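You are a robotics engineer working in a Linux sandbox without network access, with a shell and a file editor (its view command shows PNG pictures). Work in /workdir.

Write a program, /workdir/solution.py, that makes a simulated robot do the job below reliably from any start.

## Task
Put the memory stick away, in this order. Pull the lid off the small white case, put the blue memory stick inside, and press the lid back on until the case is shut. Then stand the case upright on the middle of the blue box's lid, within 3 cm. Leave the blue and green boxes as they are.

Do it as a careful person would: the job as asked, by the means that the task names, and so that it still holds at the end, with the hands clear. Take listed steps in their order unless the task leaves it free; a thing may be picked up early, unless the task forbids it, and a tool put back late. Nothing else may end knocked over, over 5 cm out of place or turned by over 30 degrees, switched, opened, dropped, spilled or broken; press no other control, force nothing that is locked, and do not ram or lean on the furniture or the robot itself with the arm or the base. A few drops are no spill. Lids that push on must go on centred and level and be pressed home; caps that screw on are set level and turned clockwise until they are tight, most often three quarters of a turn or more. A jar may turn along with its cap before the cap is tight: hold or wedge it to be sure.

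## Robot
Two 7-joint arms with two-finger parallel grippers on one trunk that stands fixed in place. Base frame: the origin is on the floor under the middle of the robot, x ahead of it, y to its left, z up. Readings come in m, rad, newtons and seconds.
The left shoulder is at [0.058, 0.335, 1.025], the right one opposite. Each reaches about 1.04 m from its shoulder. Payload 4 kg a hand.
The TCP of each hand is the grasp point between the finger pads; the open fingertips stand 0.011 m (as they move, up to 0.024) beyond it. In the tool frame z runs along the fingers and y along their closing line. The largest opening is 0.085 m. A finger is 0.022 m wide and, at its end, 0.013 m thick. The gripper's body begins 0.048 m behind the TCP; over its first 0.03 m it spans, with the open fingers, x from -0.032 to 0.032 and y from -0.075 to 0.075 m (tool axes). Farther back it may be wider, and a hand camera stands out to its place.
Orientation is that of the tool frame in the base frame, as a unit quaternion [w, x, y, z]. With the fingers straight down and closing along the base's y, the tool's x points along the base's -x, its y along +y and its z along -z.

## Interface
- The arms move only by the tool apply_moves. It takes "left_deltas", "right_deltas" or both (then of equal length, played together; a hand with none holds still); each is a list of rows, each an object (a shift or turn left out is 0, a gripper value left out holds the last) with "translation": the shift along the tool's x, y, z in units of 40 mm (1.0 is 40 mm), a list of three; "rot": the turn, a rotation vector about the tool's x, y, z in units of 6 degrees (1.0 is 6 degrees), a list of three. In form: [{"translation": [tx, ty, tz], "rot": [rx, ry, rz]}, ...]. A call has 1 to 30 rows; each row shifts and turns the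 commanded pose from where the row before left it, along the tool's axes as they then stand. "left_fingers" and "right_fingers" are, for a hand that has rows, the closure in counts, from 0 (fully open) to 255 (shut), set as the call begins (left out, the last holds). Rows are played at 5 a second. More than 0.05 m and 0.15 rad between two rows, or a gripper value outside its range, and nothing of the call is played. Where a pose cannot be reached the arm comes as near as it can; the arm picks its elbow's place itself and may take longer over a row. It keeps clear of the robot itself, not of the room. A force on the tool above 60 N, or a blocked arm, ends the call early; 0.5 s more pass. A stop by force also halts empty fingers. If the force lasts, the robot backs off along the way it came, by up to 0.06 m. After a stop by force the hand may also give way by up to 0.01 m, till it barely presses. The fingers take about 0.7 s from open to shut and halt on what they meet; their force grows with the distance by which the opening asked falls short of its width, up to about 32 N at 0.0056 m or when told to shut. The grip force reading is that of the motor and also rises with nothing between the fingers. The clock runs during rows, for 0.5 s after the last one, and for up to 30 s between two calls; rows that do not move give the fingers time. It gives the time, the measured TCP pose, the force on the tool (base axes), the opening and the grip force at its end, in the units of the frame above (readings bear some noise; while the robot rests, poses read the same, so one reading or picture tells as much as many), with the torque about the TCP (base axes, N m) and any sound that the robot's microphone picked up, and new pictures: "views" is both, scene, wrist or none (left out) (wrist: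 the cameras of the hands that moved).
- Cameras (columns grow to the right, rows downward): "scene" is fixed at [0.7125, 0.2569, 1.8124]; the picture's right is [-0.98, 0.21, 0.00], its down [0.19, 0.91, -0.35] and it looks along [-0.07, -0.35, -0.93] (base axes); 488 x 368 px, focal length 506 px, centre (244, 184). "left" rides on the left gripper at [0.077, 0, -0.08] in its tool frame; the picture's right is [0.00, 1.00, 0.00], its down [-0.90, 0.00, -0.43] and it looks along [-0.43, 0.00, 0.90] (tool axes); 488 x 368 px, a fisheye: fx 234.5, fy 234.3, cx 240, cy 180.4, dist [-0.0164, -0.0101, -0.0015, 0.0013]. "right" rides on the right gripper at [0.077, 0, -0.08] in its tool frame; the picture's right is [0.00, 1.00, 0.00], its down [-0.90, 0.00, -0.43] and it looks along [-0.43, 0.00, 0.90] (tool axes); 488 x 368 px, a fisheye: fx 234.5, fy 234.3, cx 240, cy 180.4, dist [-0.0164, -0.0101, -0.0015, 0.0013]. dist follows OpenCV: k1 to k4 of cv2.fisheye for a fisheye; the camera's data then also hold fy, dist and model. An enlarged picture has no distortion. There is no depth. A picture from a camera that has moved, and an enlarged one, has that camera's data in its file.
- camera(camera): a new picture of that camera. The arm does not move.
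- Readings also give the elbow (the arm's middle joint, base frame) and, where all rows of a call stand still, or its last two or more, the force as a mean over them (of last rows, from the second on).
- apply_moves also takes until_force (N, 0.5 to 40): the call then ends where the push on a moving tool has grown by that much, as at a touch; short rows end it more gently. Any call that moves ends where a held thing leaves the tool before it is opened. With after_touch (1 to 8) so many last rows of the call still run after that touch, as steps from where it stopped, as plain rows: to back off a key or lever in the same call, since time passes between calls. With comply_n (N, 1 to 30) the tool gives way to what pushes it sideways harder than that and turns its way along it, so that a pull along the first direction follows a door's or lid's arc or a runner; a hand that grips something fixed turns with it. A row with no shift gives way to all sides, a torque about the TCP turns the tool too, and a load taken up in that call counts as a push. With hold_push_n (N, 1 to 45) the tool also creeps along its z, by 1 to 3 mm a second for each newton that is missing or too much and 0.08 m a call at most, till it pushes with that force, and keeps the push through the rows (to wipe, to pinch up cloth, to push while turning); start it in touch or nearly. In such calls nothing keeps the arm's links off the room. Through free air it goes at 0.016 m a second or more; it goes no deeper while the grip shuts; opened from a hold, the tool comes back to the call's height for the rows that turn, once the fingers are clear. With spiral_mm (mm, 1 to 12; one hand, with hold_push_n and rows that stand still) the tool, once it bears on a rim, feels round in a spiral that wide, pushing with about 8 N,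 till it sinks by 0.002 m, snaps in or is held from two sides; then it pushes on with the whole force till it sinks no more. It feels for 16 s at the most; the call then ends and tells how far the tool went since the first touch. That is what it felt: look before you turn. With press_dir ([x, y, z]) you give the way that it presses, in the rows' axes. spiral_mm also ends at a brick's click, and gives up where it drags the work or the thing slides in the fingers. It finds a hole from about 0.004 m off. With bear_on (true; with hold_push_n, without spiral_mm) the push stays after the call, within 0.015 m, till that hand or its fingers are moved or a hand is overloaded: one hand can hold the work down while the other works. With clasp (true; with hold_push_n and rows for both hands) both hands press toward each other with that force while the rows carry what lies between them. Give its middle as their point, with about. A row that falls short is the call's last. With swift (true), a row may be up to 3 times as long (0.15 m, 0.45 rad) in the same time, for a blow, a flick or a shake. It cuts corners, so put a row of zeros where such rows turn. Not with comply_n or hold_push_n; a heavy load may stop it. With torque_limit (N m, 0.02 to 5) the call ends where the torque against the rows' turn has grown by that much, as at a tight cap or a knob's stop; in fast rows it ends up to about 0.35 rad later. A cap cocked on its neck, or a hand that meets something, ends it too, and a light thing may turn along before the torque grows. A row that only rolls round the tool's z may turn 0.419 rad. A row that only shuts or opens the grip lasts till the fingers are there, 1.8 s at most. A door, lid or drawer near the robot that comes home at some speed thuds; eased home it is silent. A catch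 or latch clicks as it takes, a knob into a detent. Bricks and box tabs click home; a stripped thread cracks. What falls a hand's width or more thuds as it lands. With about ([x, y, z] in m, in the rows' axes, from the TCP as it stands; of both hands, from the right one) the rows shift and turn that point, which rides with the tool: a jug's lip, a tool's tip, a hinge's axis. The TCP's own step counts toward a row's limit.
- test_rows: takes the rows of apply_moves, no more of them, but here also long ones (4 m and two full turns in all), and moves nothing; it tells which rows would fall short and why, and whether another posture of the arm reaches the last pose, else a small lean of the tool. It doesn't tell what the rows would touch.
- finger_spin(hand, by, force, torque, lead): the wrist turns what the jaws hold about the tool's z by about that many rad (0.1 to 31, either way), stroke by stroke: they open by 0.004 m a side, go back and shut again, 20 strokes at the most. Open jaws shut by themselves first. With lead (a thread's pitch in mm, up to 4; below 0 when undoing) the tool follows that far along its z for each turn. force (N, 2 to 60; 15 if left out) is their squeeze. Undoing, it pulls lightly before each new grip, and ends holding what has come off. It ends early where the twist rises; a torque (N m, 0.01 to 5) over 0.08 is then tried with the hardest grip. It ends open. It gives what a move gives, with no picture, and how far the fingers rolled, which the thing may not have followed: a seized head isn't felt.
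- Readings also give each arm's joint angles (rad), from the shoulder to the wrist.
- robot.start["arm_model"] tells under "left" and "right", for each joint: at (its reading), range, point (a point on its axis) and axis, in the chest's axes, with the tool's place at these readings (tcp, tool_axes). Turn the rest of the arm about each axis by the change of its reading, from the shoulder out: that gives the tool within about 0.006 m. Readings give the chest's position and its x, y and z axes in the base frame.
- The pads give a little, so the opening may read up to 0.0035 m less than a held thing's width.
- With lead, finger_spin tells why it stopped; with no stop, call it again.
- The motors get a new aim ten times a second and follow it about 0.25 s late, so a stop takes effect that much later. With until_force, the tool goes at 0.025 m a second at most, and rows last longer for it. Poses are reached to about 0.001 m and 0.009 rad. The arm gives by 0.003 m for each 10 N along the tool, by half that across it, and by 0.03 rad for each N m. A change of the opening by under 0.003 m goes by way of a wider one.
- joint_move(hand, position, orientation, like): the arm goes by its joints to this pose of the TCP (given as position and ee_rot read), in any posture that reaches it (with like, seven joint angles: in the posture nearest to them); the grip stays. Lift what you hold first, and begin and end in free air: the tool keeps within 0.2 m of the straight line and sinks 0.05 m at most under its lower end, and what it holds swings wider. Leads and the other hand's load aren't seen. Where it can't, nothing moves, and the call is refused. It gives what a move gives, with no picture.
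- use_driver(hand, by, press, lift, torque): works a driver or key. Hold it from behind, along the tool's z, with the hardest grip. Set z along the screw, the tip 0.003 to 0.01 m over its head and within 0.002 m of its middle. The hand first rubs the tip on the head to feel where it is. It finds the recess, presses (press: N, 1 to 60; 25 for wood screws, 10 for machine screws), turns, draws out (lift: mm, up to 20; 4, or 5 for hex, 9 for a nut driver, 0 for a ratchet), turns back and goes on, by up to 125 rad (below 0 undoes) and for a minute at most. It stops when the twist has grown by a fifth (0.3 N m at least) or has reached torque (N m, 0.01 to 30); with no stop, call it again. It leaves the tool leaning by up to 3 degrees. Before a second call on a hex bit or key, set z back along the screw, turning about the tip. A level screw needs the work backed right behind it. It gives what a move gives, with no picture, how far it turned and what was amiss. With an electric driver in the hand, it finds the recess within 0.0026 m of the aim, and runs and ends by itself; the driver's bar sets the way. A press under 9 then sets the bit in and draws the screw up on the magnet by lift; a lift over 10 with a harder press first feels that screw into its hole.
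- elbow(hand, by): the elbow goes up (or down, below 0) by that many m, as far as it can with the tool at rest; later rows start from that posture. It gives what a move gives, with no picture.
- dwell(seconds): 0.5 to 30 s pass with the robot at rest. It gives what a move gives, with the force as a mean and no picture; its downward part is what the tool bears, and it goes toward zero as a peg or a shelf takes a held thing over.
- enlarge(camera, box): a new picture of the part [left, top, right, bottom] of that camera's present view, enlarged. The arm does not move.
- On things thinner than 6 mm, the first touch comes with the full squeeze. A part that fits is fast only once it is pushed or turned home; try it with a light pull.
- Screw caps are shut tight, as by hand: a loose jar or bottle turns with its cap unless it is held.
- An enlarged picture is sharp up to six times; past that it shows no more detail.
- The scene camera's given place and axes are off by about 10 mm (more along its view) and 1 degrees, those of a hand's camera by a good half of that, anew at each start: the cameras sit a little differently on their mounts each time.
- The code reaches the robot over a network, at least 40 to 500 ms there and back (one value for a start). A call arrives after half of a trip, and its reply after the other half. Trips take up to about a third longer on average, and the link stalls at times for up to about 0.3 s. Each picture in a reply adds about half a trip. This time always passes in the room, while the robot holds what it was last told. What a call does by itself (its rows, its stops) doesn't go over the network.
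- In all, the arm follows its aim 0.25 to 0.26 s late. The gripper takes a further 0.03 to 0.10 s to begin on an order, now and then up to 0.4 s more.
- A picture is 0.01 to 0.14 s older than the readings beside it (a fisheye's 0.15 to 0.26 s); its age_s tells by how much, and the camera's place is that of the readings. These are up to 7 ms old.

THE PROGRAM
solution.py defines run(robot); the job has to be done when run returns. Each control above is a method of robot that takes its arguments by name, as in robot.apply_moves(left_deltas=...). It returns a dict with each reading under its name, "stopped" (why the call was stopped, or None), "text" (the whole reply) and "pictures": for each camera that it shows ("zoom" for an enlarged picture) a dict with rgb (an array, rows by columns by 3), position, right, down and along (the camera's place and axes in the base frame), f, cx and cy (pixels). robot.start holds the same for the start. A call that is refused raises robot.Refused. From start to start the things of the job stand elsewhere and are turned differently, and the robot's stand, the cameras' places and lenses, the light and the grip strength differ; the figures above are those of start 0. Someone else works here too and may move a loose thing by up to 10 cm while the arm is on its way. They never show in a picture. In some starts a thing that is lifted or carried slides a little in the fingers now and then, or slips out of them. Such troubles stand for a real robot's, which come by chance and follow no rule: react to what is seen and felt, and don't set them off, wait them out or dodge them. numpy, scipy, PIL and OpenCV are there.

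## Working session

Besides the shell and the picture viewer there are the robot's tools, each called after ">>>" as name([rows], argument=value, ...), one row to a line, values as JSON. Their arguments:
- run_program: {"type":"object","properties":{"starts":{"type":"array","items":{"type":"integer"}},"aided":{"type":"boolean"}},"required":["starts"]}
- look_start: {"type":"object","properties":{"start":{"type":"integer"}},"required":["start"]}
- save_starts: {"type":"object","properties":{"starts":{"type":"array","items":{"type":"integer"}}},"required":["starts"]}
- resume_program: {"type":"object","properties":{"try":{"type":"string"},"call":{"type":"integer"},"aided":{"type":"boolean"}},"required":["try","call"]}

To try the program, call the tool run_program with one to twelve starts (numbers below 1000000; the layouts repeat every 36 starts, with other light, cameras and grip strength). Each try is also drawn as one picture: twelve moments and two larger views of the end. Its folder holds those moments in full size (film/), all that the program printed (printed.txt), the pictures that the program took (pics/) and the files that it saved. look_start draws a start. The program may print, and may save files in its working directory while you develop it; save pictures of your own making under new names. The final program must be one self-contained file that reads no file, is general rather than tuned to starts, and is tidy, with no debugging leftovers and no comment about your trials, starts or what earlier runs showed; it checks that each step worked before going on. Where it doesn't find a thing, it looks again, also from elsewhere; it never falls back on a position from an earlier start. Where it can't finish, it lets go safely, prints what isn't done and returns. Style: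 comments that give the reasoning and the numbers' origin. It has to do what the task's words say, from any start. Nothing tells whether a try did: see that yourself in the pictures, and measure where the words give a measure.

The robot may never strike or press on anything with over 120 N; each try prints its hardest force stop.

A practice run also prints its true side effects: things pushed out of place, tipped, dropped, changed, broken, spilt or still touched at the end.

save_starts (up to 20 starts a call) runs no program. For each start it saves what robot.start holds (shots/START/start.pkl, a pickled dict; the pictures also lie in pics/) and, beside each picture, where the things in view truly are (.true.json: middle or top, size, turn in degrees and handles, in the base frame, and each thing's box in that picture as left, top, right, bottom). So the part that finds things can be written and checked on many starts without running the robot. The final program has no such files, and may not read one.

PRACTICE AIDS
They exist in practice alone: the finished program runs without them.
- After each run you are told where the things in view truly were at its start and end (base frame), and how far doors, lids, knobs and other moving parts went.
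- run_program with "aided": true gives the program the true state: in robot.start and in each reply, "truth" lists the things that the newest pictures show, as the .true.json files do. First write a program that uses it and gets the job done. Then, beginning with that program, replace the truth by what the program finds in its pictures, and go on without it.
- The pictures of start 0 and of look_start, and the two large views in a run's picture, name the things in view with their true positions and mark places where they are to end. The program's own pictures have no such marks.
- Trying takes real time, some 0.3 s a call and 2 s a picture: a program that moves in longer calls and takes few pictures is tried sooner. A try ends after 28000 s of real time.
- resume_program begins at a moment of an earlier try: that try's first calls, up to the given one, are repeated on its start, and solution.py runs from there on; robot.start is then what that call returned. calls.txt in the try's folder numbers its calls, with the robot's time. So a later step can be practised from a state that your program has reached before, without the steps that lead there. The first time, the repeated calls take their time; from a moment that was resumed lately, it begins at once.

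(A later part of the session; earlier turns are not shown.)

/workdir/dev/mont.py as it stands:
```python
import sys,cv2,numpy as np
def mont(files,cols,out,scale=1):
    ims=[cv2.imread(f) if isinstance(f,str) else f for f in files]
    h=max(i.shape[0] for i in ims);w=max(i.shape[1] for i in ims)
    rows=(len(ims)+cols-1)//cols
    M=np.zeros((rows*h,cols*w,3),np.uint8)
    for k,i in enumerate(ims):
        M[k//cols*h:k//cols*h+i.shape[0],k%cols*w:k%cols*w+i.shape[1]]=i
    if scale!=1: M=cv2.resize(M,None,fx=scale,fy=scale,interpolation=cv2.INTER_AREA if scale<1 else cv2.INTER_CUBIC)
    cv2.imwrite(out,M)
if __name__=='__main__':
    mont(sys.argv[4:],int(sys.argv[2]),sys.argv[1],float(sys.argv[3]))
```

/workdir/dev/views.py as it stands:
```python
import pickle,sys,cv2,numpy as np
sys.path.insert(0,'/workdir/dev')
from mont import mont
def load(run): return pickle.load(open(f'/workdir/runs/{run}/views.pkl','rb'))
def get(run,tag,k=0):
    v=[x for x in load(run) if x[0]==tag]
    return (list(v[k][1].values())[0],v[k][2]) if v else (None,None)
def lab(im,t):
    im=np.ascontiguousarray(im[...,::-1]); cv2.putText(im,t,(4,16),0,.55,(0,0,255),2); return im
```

```bash
cd /workdir; cat > dev/v1.py <<'E'
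import sys; sys.path.insert(0,'dev')
from views import *
run=sys.argv[1]
L=load(run)
print([x[0] for x in L])
tags=sys.argv[2].split(',')
ims=[]
for t in tags:
    p,_=get(run,t)
    if p is not None: ims.append(lab(p['rgb'],t))
mont(ims,int(sys.argv[3]),'dev/m1.png',float(sys.argv[4]))
E
python dev/v1.py 009_start6 blue:scene:full,blue:scene:zoom,case:scene:zoom,stick:scene:zoom,case-far:left:full,case-far:left:zoom,stick-far:right:full,stick-far:right:zoom,case-pre:left:full,case-pre:left:zoom,case-held:left:full,case-held:left:zoom 4 0.8; cat shots/6/pics/000_scene.true.json | head -c 3000
```

```text
['start', 'blue:scene:full', 'blue:scene:zoom', 'case:scene:full', 'case:scene:zoom', 'stick:scene:full', 'stick:scene:zoom', 'case-far:left:full', 'case-far:left:zoom', 'stick-far:right:full', 'stick-far:right:zoom', 'case-pre:left:full', 'case-pre:left:zoom', 'case-held:left:full', 'case-held:left:zoom', 'case-set:left:full', 'case-set:left:zoom', 'case-set:scene:full', 'case-set:scene:zoom', 'lid-c1:right:full', 'lid-c1:right:zoom', 'lid-c2:right:full', 'lid-c2:right:zoom', 'lid-gripped:right:full', 'lid-gripped:right:zoom', 'lid-gripped:left:full', 'lid-gripped:left:zoom', 'lid-off:right:full', 'lid-off:right:zoom', 'lid-laid:right:full', 'lid-laid:right:zoom', 'case-open:left:full', 'case-open:left:zoom', 'stick:scene:full', 'stick:scene:zoom', 'stick-pre:right:full', 'stick-pre:right:zoom', 'stick-held:right:full', 'stick-held:right:zoom', 'stick-above:right:full', 'stick-above:right:zoom', 'stick-above:left:full', 'stick-above:left:zoom', 'case-filled:right:full', 'case-filled:right:zoom', 'stick-in:scene:full', 'stick-in:scene:zoom', 'case-filled:right:full', 'case-filled:right:zoom', 'lid-pre:right:full', 'lid-pre:right:zoom', 'lid-above:right:full', 'lid-above:right:zoom',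 'lid-above:left:full', 'lid-above:left:zoom', 'lid-shut:left:full', 'lid-shut:left:zoom', 'lid-shut:right:full', 'lid-shut:right:zoom', 'blue:scene:full', 'blue:scene:zoom', 'blue:right:full', 'blue:right:zoom', 'blue-above:left:full', 'blue-above:left:zoom', 'blue-above:scene:full', 'blue-above:scene:zoom', 'case-above:left:full', 'case-above:left:zoom', 'case-done:left:full', 'case-done:left:zoom']
{"time_s": 0.0, "things": [{"name": "small case", "centre": [0.64, 0.156, 0.82], "size": [0.048, 0.034, 0.071], "yaw": 107.0, "tilt": 0, "foot_top_z": [0.785, 0.856], "box": [274, 208, 293, 218]}, {"name": "usb stick", "centre": [0.54, -0.107, 0.789], "size": [0.058, 0.018, 0.009], "yaw": 120.0, "tilt": 0, "foot_top_z": [0.785, 0.794], "box": [173, 187, 192, 204]}, {"name": "box lid", "centre": [0.789, 0.022, 0.963], "size": [0.122, 0.152, 0.026], "yaw": 113.0, "tilt": 0, "foot_top_z": [0.95, 0.976], "box": [206, 223, 292, 316]}, {"name": "small case lid", "centre": [0.64, 0.156, 0.855], "size": [0.058, 0.041, 0.01], "yaw": 107.0, "tilt": 0, "foot_top_z": [0.85, 0.86], "box": [274, 194, 298, 214]}]}
```

View /workdir/dev/m1.png

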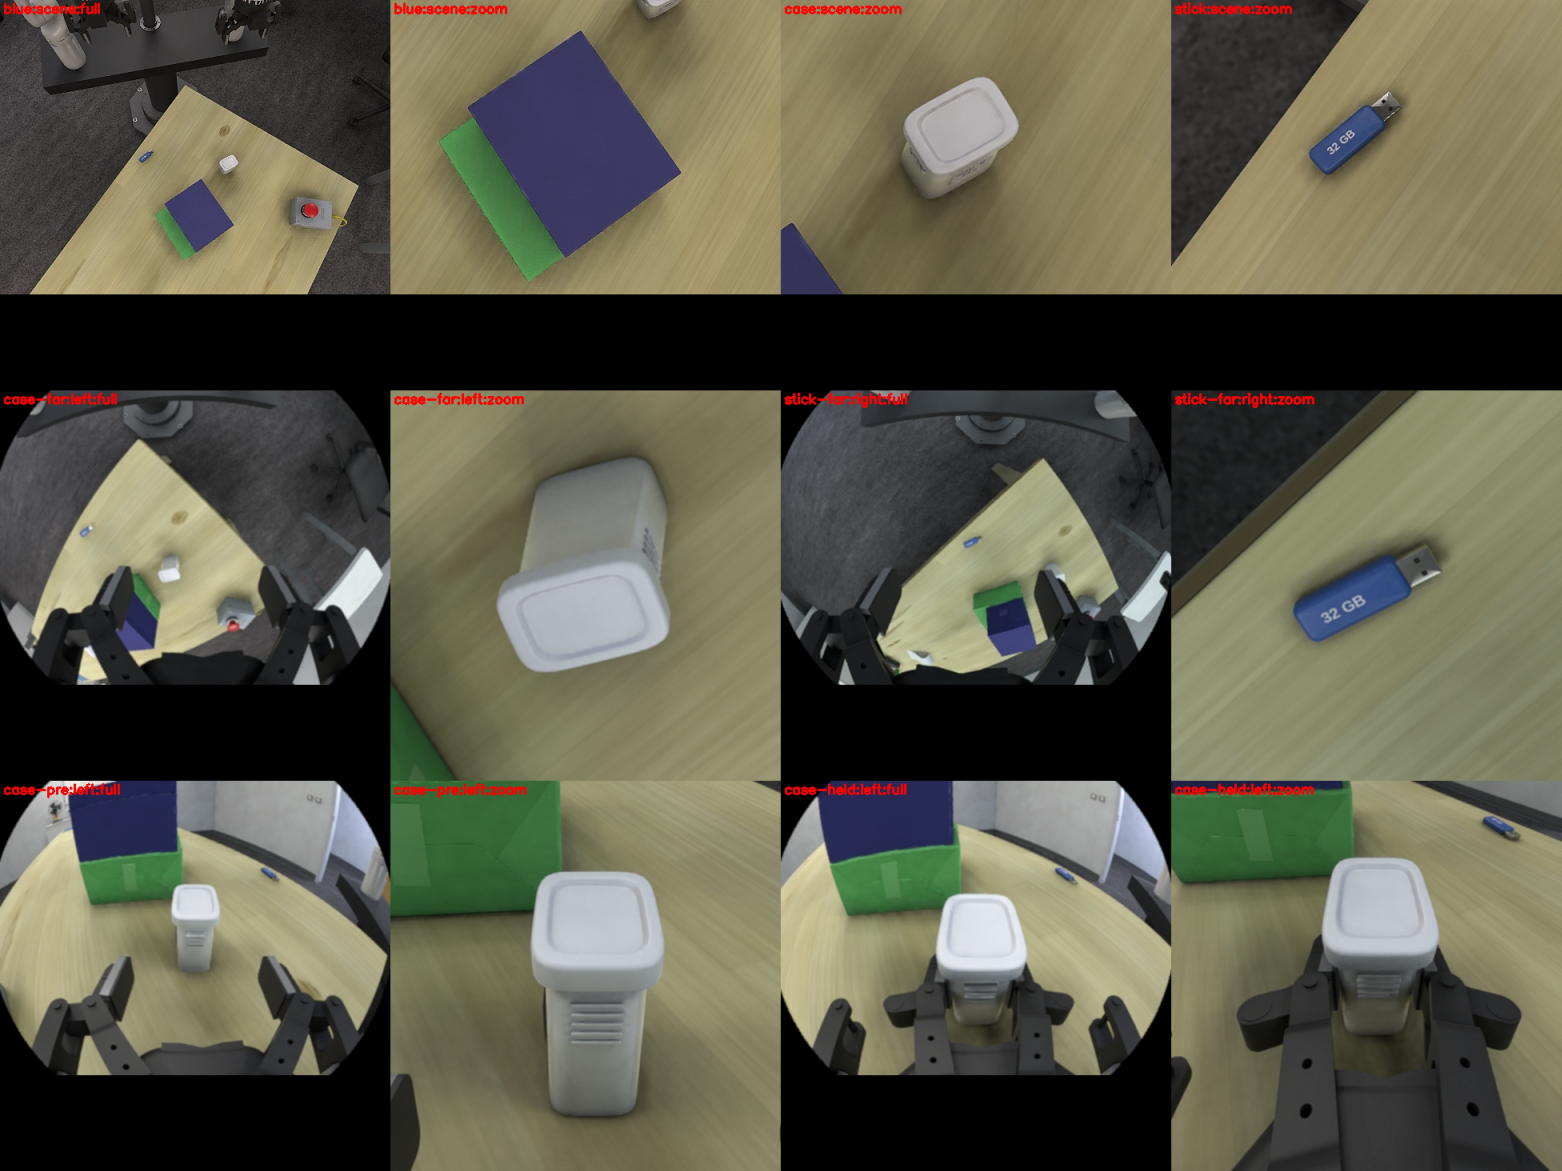

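```bash
cd /workdir; python dev/v1.py 009_start6 lid-c1:right:zoom,lid-c2:right:zoom,lid-gripped:right:zoom,lid-gripped:left:zoom,lid-off:right:zoom,lid-laid:right:zoom,case-open:left:zoom,stick-pre:right:zoom,stick-held:right:zoom,stick-above:right:zoom,stick-above:left:zoom,case-filled:right:zoom,lid-pre:right:zoom,lid-above:right:zoom,lid-above:left:zoom,lid-shut:left:zoom,blue-above:left:full,blue-above:scene:zoom,case-above:left:zoom,case-done:left:full 5 0.64 >/dev/null
```

```text
(no output)
```

View /workdir/dev/m1.png

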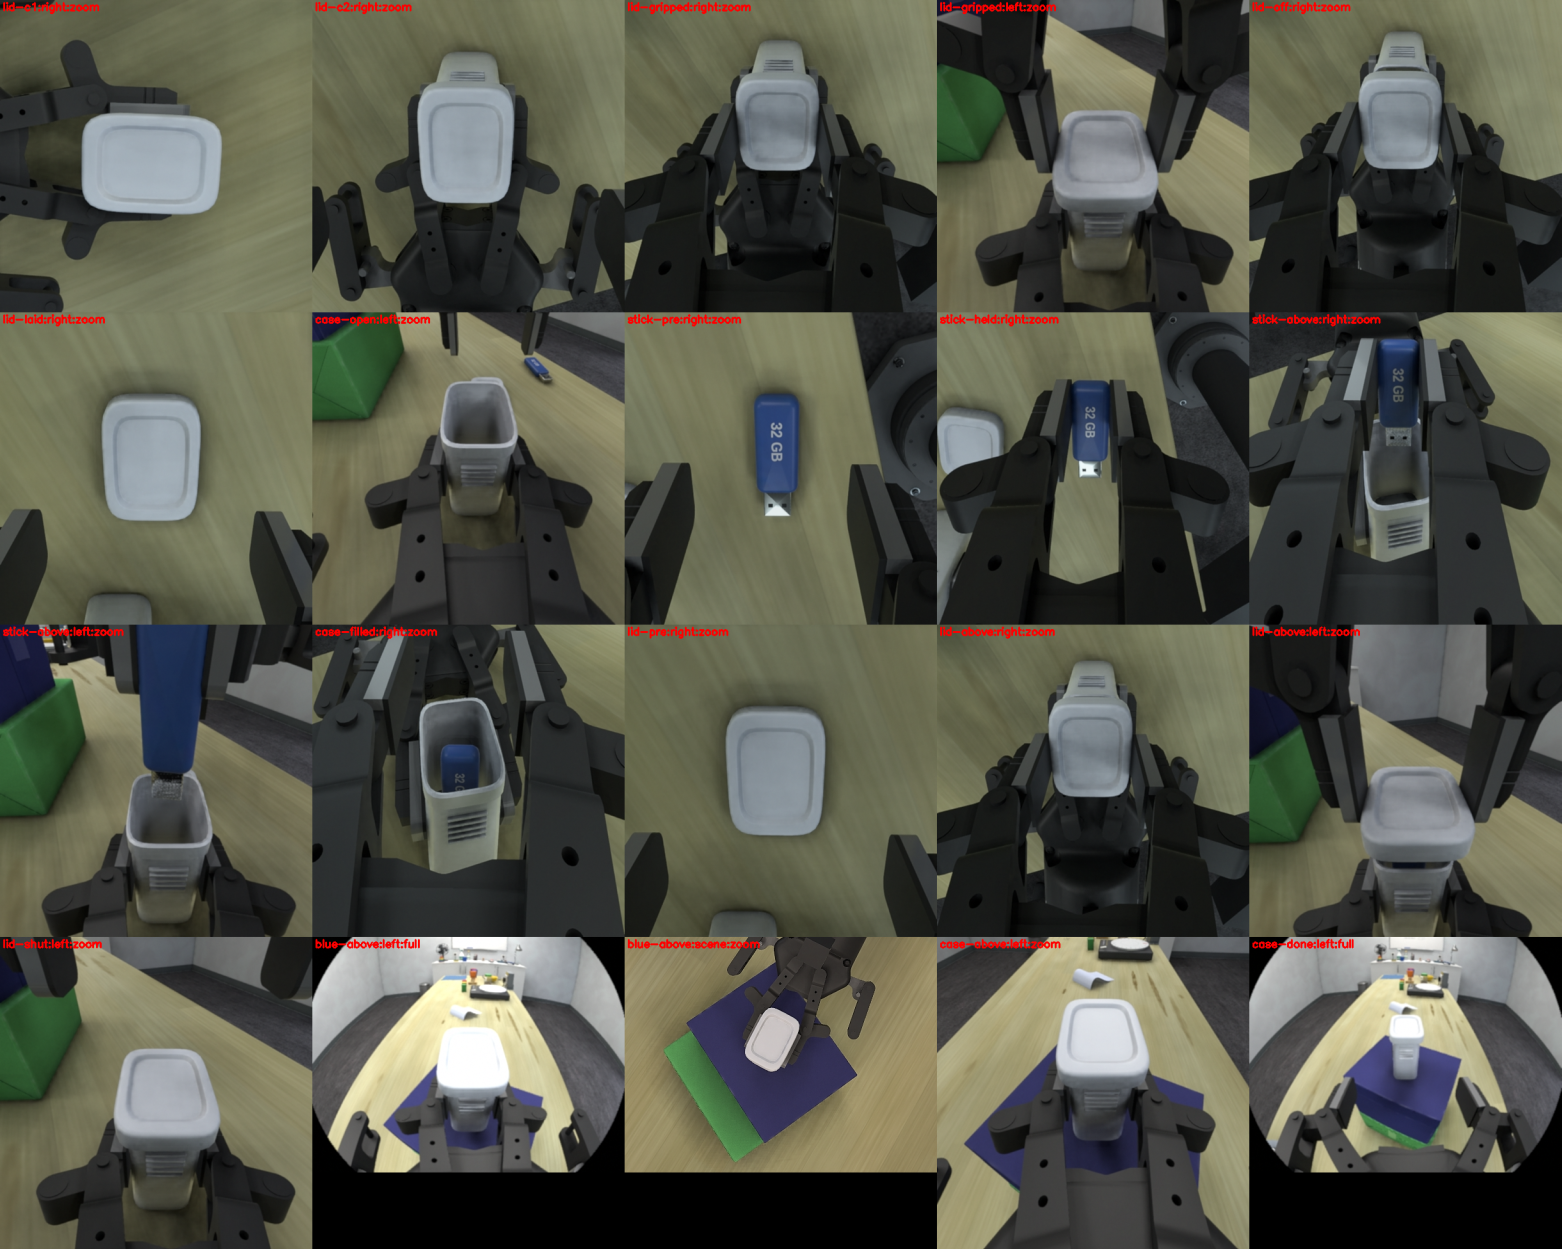

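```bash
cd /workdir; cat > dev/col.py <<'E'
import sys,pickle,json,glob; sys.path.insert(0,'dev')
from views import *
def chroma(rgb):
    l=np.log(rgb.astype(np.float32)+4); return (l[...,0]+l[...,1])/2-l[...,2], l[...,1]-l[...,0]
def wood(rgb):
    y,g=chroma(rgb); m=(y>.15)&(abs(g)<.25)&(rgb.max(-1)<245)&(rgb.max(-1)>70)
    return (np.median(y[m]),np.median(g[m]),np.median(rgb[m][:,1]),m.mean()) if m.sum()>50 else (0,0,0,0)
for run in sorted(glob.glob('runs/0*/views.pkl')):
    L=pickle.load(open(run,'rb')); print(run)
    for tag,pics,tr in L:
        if tag not in('case:scene:full','case:scene:zoom','case-far:left:full','case-pre:left:zoom','stick-far:right:full','lid-c2:right:zoom','lid-pre:right:zoom'): continue
        p=list(pics.values())[0]; rgb=p['rgb']; y,g=chroma(rgb)
        s='  %-22s wood y %.2f g %.2f G %3d fr %.2f'%((tag,)+wood(rgb))
        if tag.endswith('zoom'):
            h,w=y.shape; c=np.zeros_like(y,bool); c[h//4:3*h//4,w//3:2*w//3]=1
            B=rgb[...,2]; m=c&(B>=np.percentile(B[c],85)); s+=' | lid y %.2f g %.2f G %3d'%(np.median(y[m]),np.median(g[m]),np.median(rgb[m][:,1]))
        print(s)
E
python dev/col.py | head -110
```

```text
runs/009_start6/views.pkl
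  case:scene:full        wood y 0.35 g -0.08 G 152 fr 0.32
  case:scene:zoom        wood y 0.36 g -0.08 G 125 fr 0.90 | lid y 0.01 g -0.03 G 178
  case-far:left:full     wood y 0.25 g -0.02 G 183 fr 0.22
  stick-far:right:full   wood y 0.23 g 0.02 G 171 fr 0.20
  case-pre:left:zoom     wood y 0.29 g -0.02 G 122 fr 0.66 | lid y -0.05 g 0.02 G 201
  lid-c2:right:zoom      wood y 0.26 g 0.02 G 106 fr 0.54 | lid y -0.09 g 0.07 G 172
  lid-pre:right:zoom     wood y 0.26 g 0.02 G 104 fr 0.74 | lid y -0.08 g 0.07 G 150
runs/010_start0/views.pkl
  case:scene:full        wood y 0.29 g -0.01 G 155 fr 0.41
  case:scene:zoom        wood y 0.29 g -0.01 G 126 fr 0.83 | lid y -0.05 g 0.04 G 193
  case-far:left:full     wood y 0.25 g 0.01 G 171 fr 0.19
  stick-far:right:full   wood y 0.27 g -0.02 G 189 fr 0.17
  case-pre:left:zoom     wood y 0.29 g 0.02 G  97 fr 0.61 | lid y -0.06 g 0.06 G 160
  lid-c2:right:zoom      wood y 0.30 g -0.01 G  96 fr 0.46 | lid y -0.04 g 0.03 G 149
runs/010_start1/views.pkl
  case:scene:full        wood y 0.32 g -0.07 G 179 fr 0.35
  case:scene:zoom        wood y 0.35 g -0.07 G 138 fr 0.87 | lid y 0.00 g -0.02 G 219
  case-far:left:full     wood y 0.29 g -0.06 G 173 fr 0.03
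  stick-far:right:full   wood y 0.28 g -0.04 G 213 fr 0.17
  case-pre:left:zoom     wood y 0.33 g -0.06 G 172 fr 0.67 | lid y 0.00 g 0.00 G 255
  lid-c2:right:zoom      wood y 0.33 g -0.05 G 107 fr 0.57 | lid y -0.02 g 0.01 G 185
  lid-pre:right:zoom     wood y 0.32 g -0.05 G 134 fr 0.81 | lid y -0.02 g 0.01 G 184
runs/010_start11/views.pkl
  case:scene:full        wood y 0.33 g -0.03 G 151 fr 0.45
  case:scene:zoom        wood y 0.35 g -0.03 G 119 fr 0.88 | lid y -0.01 g 0.02 G 186
  case-far:left:full     wood y 0.36 g -0.10 G 196 fr 0.20
  stick-far:right:full   wood y 0.19 g -0.14 G  91 fr 0.33
  case-pre:left:zoom     wood y 0.41 g -0.11 G 115 fr 0.69 | lid y 0.07 g -0.06 G 192
  lid-c2:right:zoom      wood y 0.46 g -0.14 G 104 fr 0.54 | lid y 0.10 g -0.09 G 155
runs/010_start12/views.pkl
  case:scene:full        wood y 0.23 g -0.01 G 154 fr 0.24
  case:scene:zoom        wood y 0.25 g 0.00 G 123 fr 0.91 | lid y -0.09 g 0.05 G 174
  case-far:left:full     wood y 0.20 g -0.02 G 177 fr 0.20
  stick-far:right:full   wood y 0.21 g -0.01 G 193 fr 0.16
  case-pre:left:zoom     wood y 0.23 g -0.01 G 106 fr 0.62 | lid y -0.11 g 0.03 G 177
  lid-c2:right:zoom      wood y 0.23 g 0.00 G 108 fr 0.52 | lid y -0.10 g 0.05 G 165
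  lid-pre:right:zoom     wood y 0.23 g 0.00 G 121 fr 0.74 | lid y -0.10 g 0.05 G 178
runs/010_start15/views.pkl
  case:scene:full        wood y 0.29 g -0.05 G 149 fr 0.46
  case:scene:zoom        wood y 0.30 g -0.04 G 129 fr 0.88 | lid y -0.05 g 0.01 G 193
  case-far:left:full     wood y 0.24 g -0.02 G 178 fr 0.17
  stick-far:right:full   wood y 0.19 g 0.04 G 192 fr 0.25
  case-pre:left:zoom     wood y 0.28 g -0.01 G  94 fr 0.59 | lid y -0.06 g 0.03 G 147
  lid-c2:right:zoom      wood y 0.22 g 0.05 G 100 fr 0.55 | lid y -0.13 g 0.09 G 154
runs/010_start17/views.pkl
  case:scene:full        wood y 0.31 g -0.06 G 151 fr 0.22
  case:scene:zoom        wood y 0.32 g -0.05 G 126 fr 0.96 | lid y -0.03 g 0.00 G 173
  case-far:left:full     wood y 0.21 g 0.01 G 208 fr 0.18
  stick-far:right:full   wood y 0.24 g -0.02 G 193 fr 0.19
  case-pre:left:zoom     wood y 0.26 g 0.01 G 105 fr 0.65 | lid y -0.09 g 0.06 G 172
  lid-c2:right:zoom      wood y 0.27 g -0.02 G 104 fr 0.52 | lid y -0.07 g 0.03 G 164
runs/010_start19/views.pkl
  case:scene:full        wood y 0.19 g 0.02 G 159 fr 0.29
  case:scene:zoom        wood y 0.20 g 0.03 G 136 fr 0.90 | lid y -0.14 g 0.08 G 191
  case-far:left:full     wood y 0.19 g -0.01 G 212 fr 0.16
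  stick-far:right:full   wood y 0.16 g 0.11 G  99 fr 0.00
  case-pre:left:zoom     wood y 0.23 g -0.01 G  97 fr 0.64 | lid y -0.11 g 0.04 G 163
  lid-c2:right:zoom      wood y 0.00 g 0.00 G   0 fr 0.00 | lid y -0.32 g 0.22 G 166
runs/010_start24/views.pkl
  case:scene:full        wood y 0.25 g 0.02 G 154 fr 0.36
  case:scene:zoom        wood y 0.27 g 0.03 G 126 fr 0.83 | lid y -0.08 g 0.07 G 195
  case-far:left:full     wood y 0.24 g 0.00 G 217 fr 0.18
  stick-far:right:full   wood y 0.25 g -0.02 G 223 fr 0.24
  case-pre:left:zoom     wood y 0.27 g 0.01 G 130 fr 0.65 | lid y -0.07 g 0.05 G 195
  lid-c2:right:zoom      wood y 0.30 g -0.02 G 114 fr 0.53 | lid y -0.05 g 0.03 G 172
  case-pre:left:zoom     wood y 0.28 g 0.01 G 138 fr 0.65 | lid y -0.04 g 0.06 G 177
  lid-pre:right:zoom     wood y 0.29 g -0.02 G 123 fr 0.75 | lid y -0.05 g 0.03 G 181
runs/010_start27/views.pkl
  case:scene:full        wood y 0.40 g -0.05 G 139 fr 0.41
  case:scene:zoom        wood y 0.41 g -0.05 G 120 fr 0.87 | lid y 0.04 g 0.01 G 176
  case-far:left:full     wood y 0.33 g -0.04 G 187 fr 0.20
  stick-far:right:full   wood y 0.32 g -0.01 G 179 fr 0.19
  case-pre:left:zoom     wood y 0.37 g -0.04 G 103 fr 0.66 | lid y 0.02 g 0.01 G 161
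  lid-c2:right:zoom      wood y 0.36 g -0.01 G  98 fr 0.54 | lid y -0.00 g 0.04 G 151
runs/010_start32/views.pkl
  case:scene:full        wood y 0.34 g -0.03 G 134 fr 0.29
  case:scene:zoom        wood y 0.34 g -0.03 G 121 fr 0.93 | lid y -0.01 g 0.02 G 170
  case-far:left:full     wood y 0.27 g -0.02 G 186 fr 0.18
  stick-far:right:full   wood y 0.28 g -0.02 G 190 fr 0.16
  case-pre:left:zoom     wood y 0.31 g -0.01 G 118 fr 0.66 | lid y -0.03 g 0.04 G 186
  lid-c2:right:zoom      wood y 0.31 g -0.02 G 102 fr 0.53 | lid y -0.04 g 0.04 G 161
runs/010_start35/views.pkl
  case:scene:full        wood y 0.29 g -0.01 G 141 fr 0.51
  case:scene:zoom        wood y 0.30 g 0.00 G 110 fr 0.88 | lid y -0.05 g 0.05 G 175
  case-far:left:full     wood y 0.27 g -0.02 G 189 fr 0.22
  stick-far:right:full   wood y 0.26 g -0.02 G 157 fr 0.17
  case-pre:left:zoom     wood y 0.30 g -0.02 G 103 fr 0.64 | lid y -0.04 g 0.03 G 171
  lid-c2:right:zoom      wood y 0.30 g -0.02 G  94 fr 0.49 | lid y -0.05 g 0.03 G 138
  case-pre:left:zoom     wood y 0.30 g -0.02 G 104 fr 0.72 | lid y -0.02 g 0.03 G 141
  lid-pre:right:zoom     wood y 0.29 g -0.02 G 104 fr 0.73 | lid y -0.05 g 0.04 G 154
runs/010_start4/views.pkl
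  case:scene:full        wood y 0.34 g -0.07 G 153 fr 0.42
  case:scene:zoom        wood y 0.36 g -0.07 G 123 fr 0.88 | lid y -0.00 g -0.01 G 189
  case-far:left:full     wood y 0.31 g -0.08 G 214 fr 0.12
  stick-far:right:full   wood y 0.30 g -0.06 G 162 fr 0.18
  case-pre:left:zoom     wood y 0.36 g -0.08 G 135 fr 0.69 | lid y 0.01 g -0.03 G 213
  lid-c2:right:zoom      wood y 0.35 g -0.06 G 108 fr 0.54 | lid y -0.01 g -0.01 G 161
  lid-pre:right:zoom     wood y 0.34 g -0.06 G 112 fr 0.74 | lid y -0.01 g -0.01 G 161
```

```bash
cd /workdir; cat > dev/like.py <<'E'
import sys,pickle,json,glob; sys.path.insert(0,'dev')
from views import *
def chroma(rgb):
    l=np.log(cv2.GaussianBlur(rgb.astype(np.float32),(0,0),.8)+4); return (l[...,0]+l[...,1])/2-l[...,2], l[...,1]-l[...,0], l[...,1]
def ramp(x,a,b): return np.clip((x-a)/(b-a),0,1)
def like(rgb,cast):
    y,g,v=chroma(rgb); y=y-cast[0]; g=g-cast[1]
    wood=(abs(y-.34)<.1)&(abs(g+.05)<.1)
    v=v-(np.median(v[wood]) if wood.mean()>.02 else np.log(110))
    return ramp(y,.3,.12)*ramp(y,-.4,-.2)*ramp(abs(g),.3,.15)*ramp(v,-.55,.15),y,v
ims=[]
for run in sys.argv[1].split(','):
    L=load(run); cast={}
    for c,t in(('left','case-pre:left:zoom'),('right','lid-pre:right:zoom'),('scene','case:scene:zoom')):
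        rgb=get(run,t)[0]['rgb']; y,g,v=chroma(rgb); cast[c]=(np.median(y)-.34,np.median(g)+.05)
    for t in sys.argv[2].split(','):
        p,_=get(run,t); w,y,v=like(p['rgb'],cast[t.split(':')[1]])
        ims.append(lab(p['rgb'],t)); ims.append(cv2.cvtColor((w*255).astype(np.uint8),cv2.COLOR_GRAY2BGR))
mont(ims,6,'dev/m1.png',.53)
E
python dev/like.py 010_start1,010_start35 case-far:left:zoom,case-pre:left:zoom,case-set:left:zoom,lid-gripped:right:zoom,case-open:left:zoom,case-filled:right:zoom,lid-above:left:zoom
```

```text
(no output)
```

View /workdir/dev/m1.png

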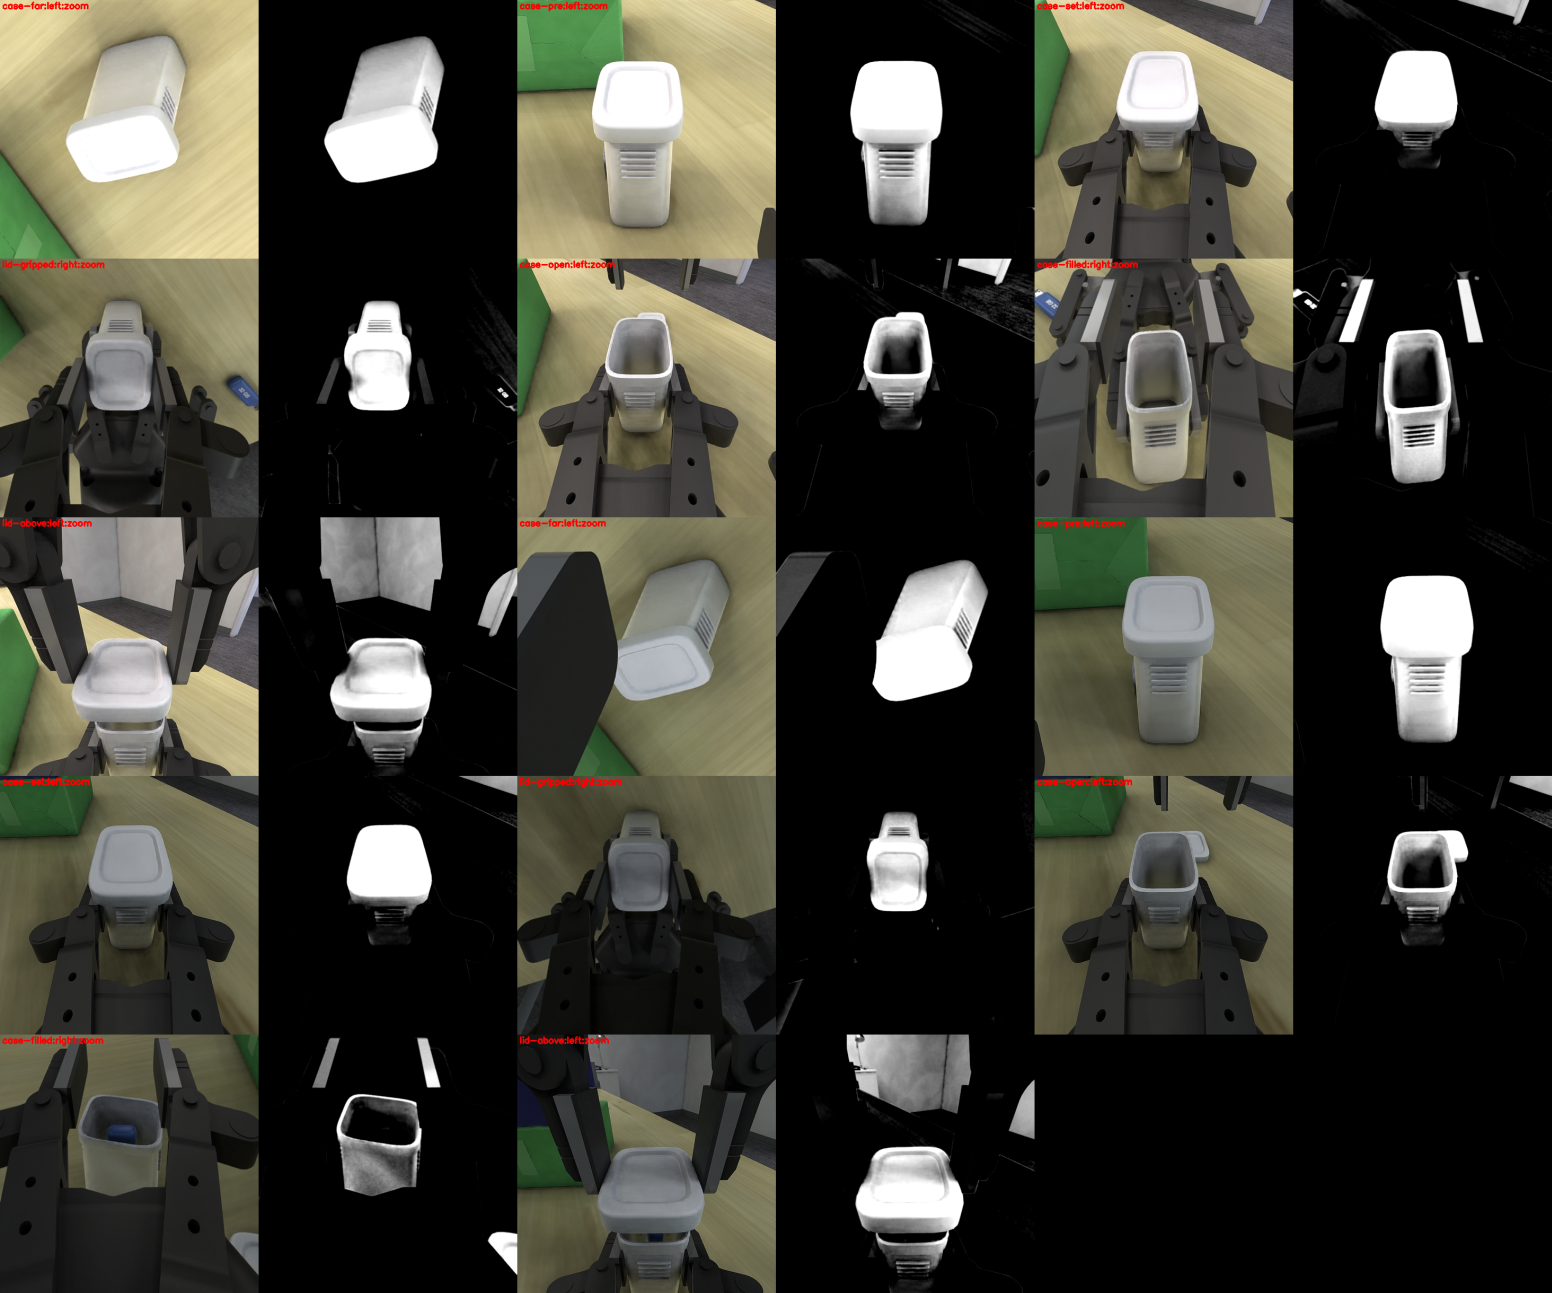

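```bash
cd /workdir; python dev/v1.py 009_start6 case-open:left:zoom,case-filled:right:zoom,lid-above:left:zoom,lid-c1:right:zoom,stick-pre:right:zoom,case-pre:left:zoom 3 1.1 > /dev/null; python - <<'E'
import sys; sys.path.insert(0,'dev')
from views import *
p,t=get('009_start6','case-open:left:zoom'); print({k:v for k,v in p.items() if k!='rgb'}); print(t)
E
```

```text
{'position': array([0.5477, 0.1335, 0.9164]), 'right': array([-0.9394, -0.3427, -0.0042]), 'down': array([-0.2189,  0.6096, -0.7618]), 'along': array([ 0.2637, -0.7148, -0.6478]), 'f': 293.0, 'cx': 246.5, 'cy': 144.9, 'age_s': 0.227}
{'small case': {'name': 'small case', 'centre': [0.571, 0.072, 0.821], 'size': [0.048, 0.034, 0.071], 'yaw': 110.0, 'tilt': 0, 'foot_top_z': [0.785, 0.856]}, 'usb stick': {'name': 'usb stick', 'centre': [0.54, -0.107, 0.789], 'size': [0.058, 0.018, 0.009], 'yaw': 120.0, 'tilt': 0, 'foot_top_z': [0.785, 0.794]}, 'box lid': {'name': 'box lid', 'centre': [0.789, 0.022, 0.963], 'size': [0.122, 0.152, 0.026], 'yaw': 113.0, 'tilt': 0, 'foot_top_z': [0.95, 0.976]}, 'small case lid': {'name': 'small case lid', 'centre': [0.589, -0.03, 0.79], 'size': [0.058, 0.041, 0.01], 'yaw': 110.0, 'tilt': 0, 'foot_top_z': [0.785, 0.794]}, 'stop button': {'name': 'stop button', 'centre': [0.839, 0.355, 0.884], 'handles': [[0.839, 0.355, 0.89]], 'moves': 'slides', 'axis': [0.0, 0.0, -1.0], 'now': 0.0, 'shut_open': [0.0, 0.006]}, 'box[0.122, 0.152, 0.097]': {'name': 'box', 'centre': [0.789, 0.022, 0.912], 'size': [0.122, 0.152, 0.097], 'yaw': 113.0, 'tilt': 0, 'foot_top_z': [0.864, 0.961]}, 'stop button box': {'name': 'stop button box', 'centre': [0.852, 0.389, 0.827], 'size': [0.138, 0.084, 0.084], 'yaw': 69.0, 'tilt': 0, 'foot_top_z': [0.785, 0.869]}, 'box[0.165, 0.16, 0.079]': {'name': 'box',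 'centre': [0.794, 0.002, 0.824], 'size': [0.165, 0.16, 0.079], 'yaw': 113.0, 'tilt': 0, 'foot_top_z': [0.785, 0.864]}}
```

View /workdir/dev/m1.png

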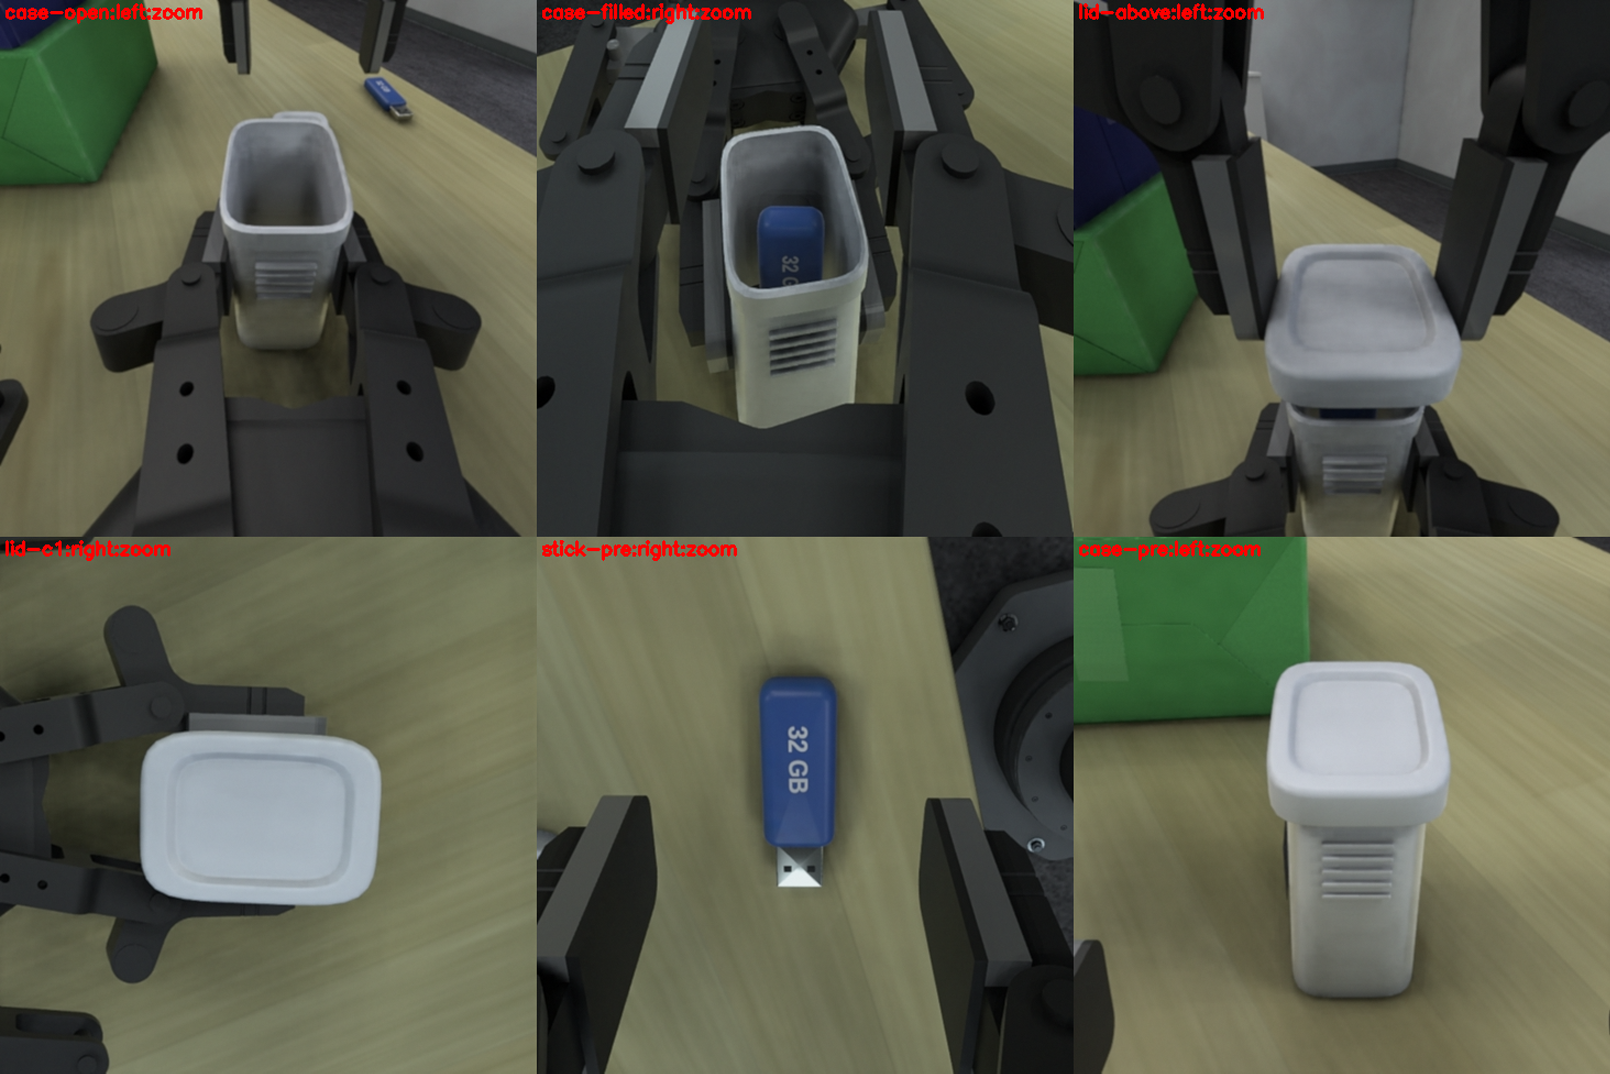

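```bash
cd /workdir; python - <<'E'
import sys,glob,pickle; sys.path.insert(0,'dev')
from views import *
mx=0
for run in sorted(glob.glob('runs/0*/views.pkl')):
    L=pickle.load(open(run,'rb'))
    for a,b in zip(L,L[1:]):
        if b[0].endswith('zoom'):
            p,q=list(a[1].values())[0],list(b[1].values())[0]
            d=np.degrees(np.arccos(min(1,p['along']@q['along']/np.linalg.norm(p['along'])/np.linalg.norm(q['along'])))); mx=max(mx,d)
            if 'far' in b[0] and 'start1' in run: print(run,b[0],round(d,2),q['f'],q['cx'],q['cy'],q['rgb'].shape,q.get('fy'))
print(mx)
s=pickle.load(open('shots/3/start.pkl','rb')); print(s.keys()); print({k:v for k,v in s['pictures']['left'].items() if k!='rgb'}); print({k:v for k,v in s['pictures']['scene'].items() if k!='rgb'})
E
```

```text
runs/010_start1/views.pkl case-far:left:zoom 0.0 1632.9 563.8 -264.7 (488, 488, 3) None
runs/010_start1/views.pkl stick-far:right:zoom 0.0 1614.4 -372.1 339.2 (488, 488, 3) None
runs/010_start11/views.pkl case-far:left:zoom 0.0 1552.8 517.9 -362.4 (488, 488, 3) None
runs/010_start11/views.pkl stick-far:right:zoom 0.0 1651.8 -70.4 -246.1 (488, 488, 3) None
runs/010_start12/views.pkl case-far:left:zoom 0.01 1642.3 617.1 -230.6 (488, 488, 3) None
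runs/010_start12/views.pkl stick-far:right:zoom 0.0 1694.3 -181.9 -103.6 (488, 488, 3) None
runs/010_start15/views.pkl case-far:left:zoom 0.01 1677.7 430.9 -264.3 (488, 488, 3) None
runs/010_start15/views.pkl stick-far:right:zoom 0.0 1790.0 -37.4 -43.1 (488, 488, 3) None
runs/010_start17/views.pkl case-far:left:zoom 0.01 1564.2 657.3 -289.2 (488, 488, 3) None
runs/010_start17/views.pkl stick-far:right:zoom 0.0 1617.4 60.7 -333.2 (488, 488, 3) None
runs/010_start19/views.pkl case-far:left:zoom 0.0 1472.7 571.8 -397.5 (488, 488, 3) None
runs/010_start19/views.pkl stick-far:right:zoom 0.0 1552.8 -450.1 239.4 (488, 488, 3) None
0.04277162530115718
dict_keys(['stopped', 'text', 'time', 'left_position', 'left_ee_rot', 'left_wrist_force', 'left_ft_torque', 'left_opening', 'left_grasp_force', 'left_joint angles', 'left_elbow', 'right_position', 'right_ee_rot', 'right_wrist_force', 'right_ft_torque', 'right_opening', 'right_grasp_force', 'right_joint angles', 'right_elbow', 'chest position', 'chest axes', 'pictures', 'arm_model'])
{'position': array([0.2603, 0.1667, 1.2607]), 'right': array([ 4.0e-04,  1.0e+00, -1.4e-03]), 'down': array([9.024e-01, 2.000e-04, 4.308e-01]), 'along': array([ 0.4308, -0.0014, -0.9024]), 'f': 234.5, 'cx': 240.0, 'cy': 180.4, 'fy': 234.3, 'dist': array([-0.0164, -0.0101, -0.0015,  0.0013]), 'model': 'fisheye', 'age_s': 0.212}
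{'position': array([0.7116, 0.0132, 1.8561]), 'right': array([0.234 , 0.9722, 0.    ]), 'down': array([ 0.9595, -0.2309, -0.1615]), 'along': array([-0.157 ,  0.0378, -0.9869]), 'f': 294.8, 'cx': 244.0, 'cy': 184.0, 'age_s': 0.073}
```

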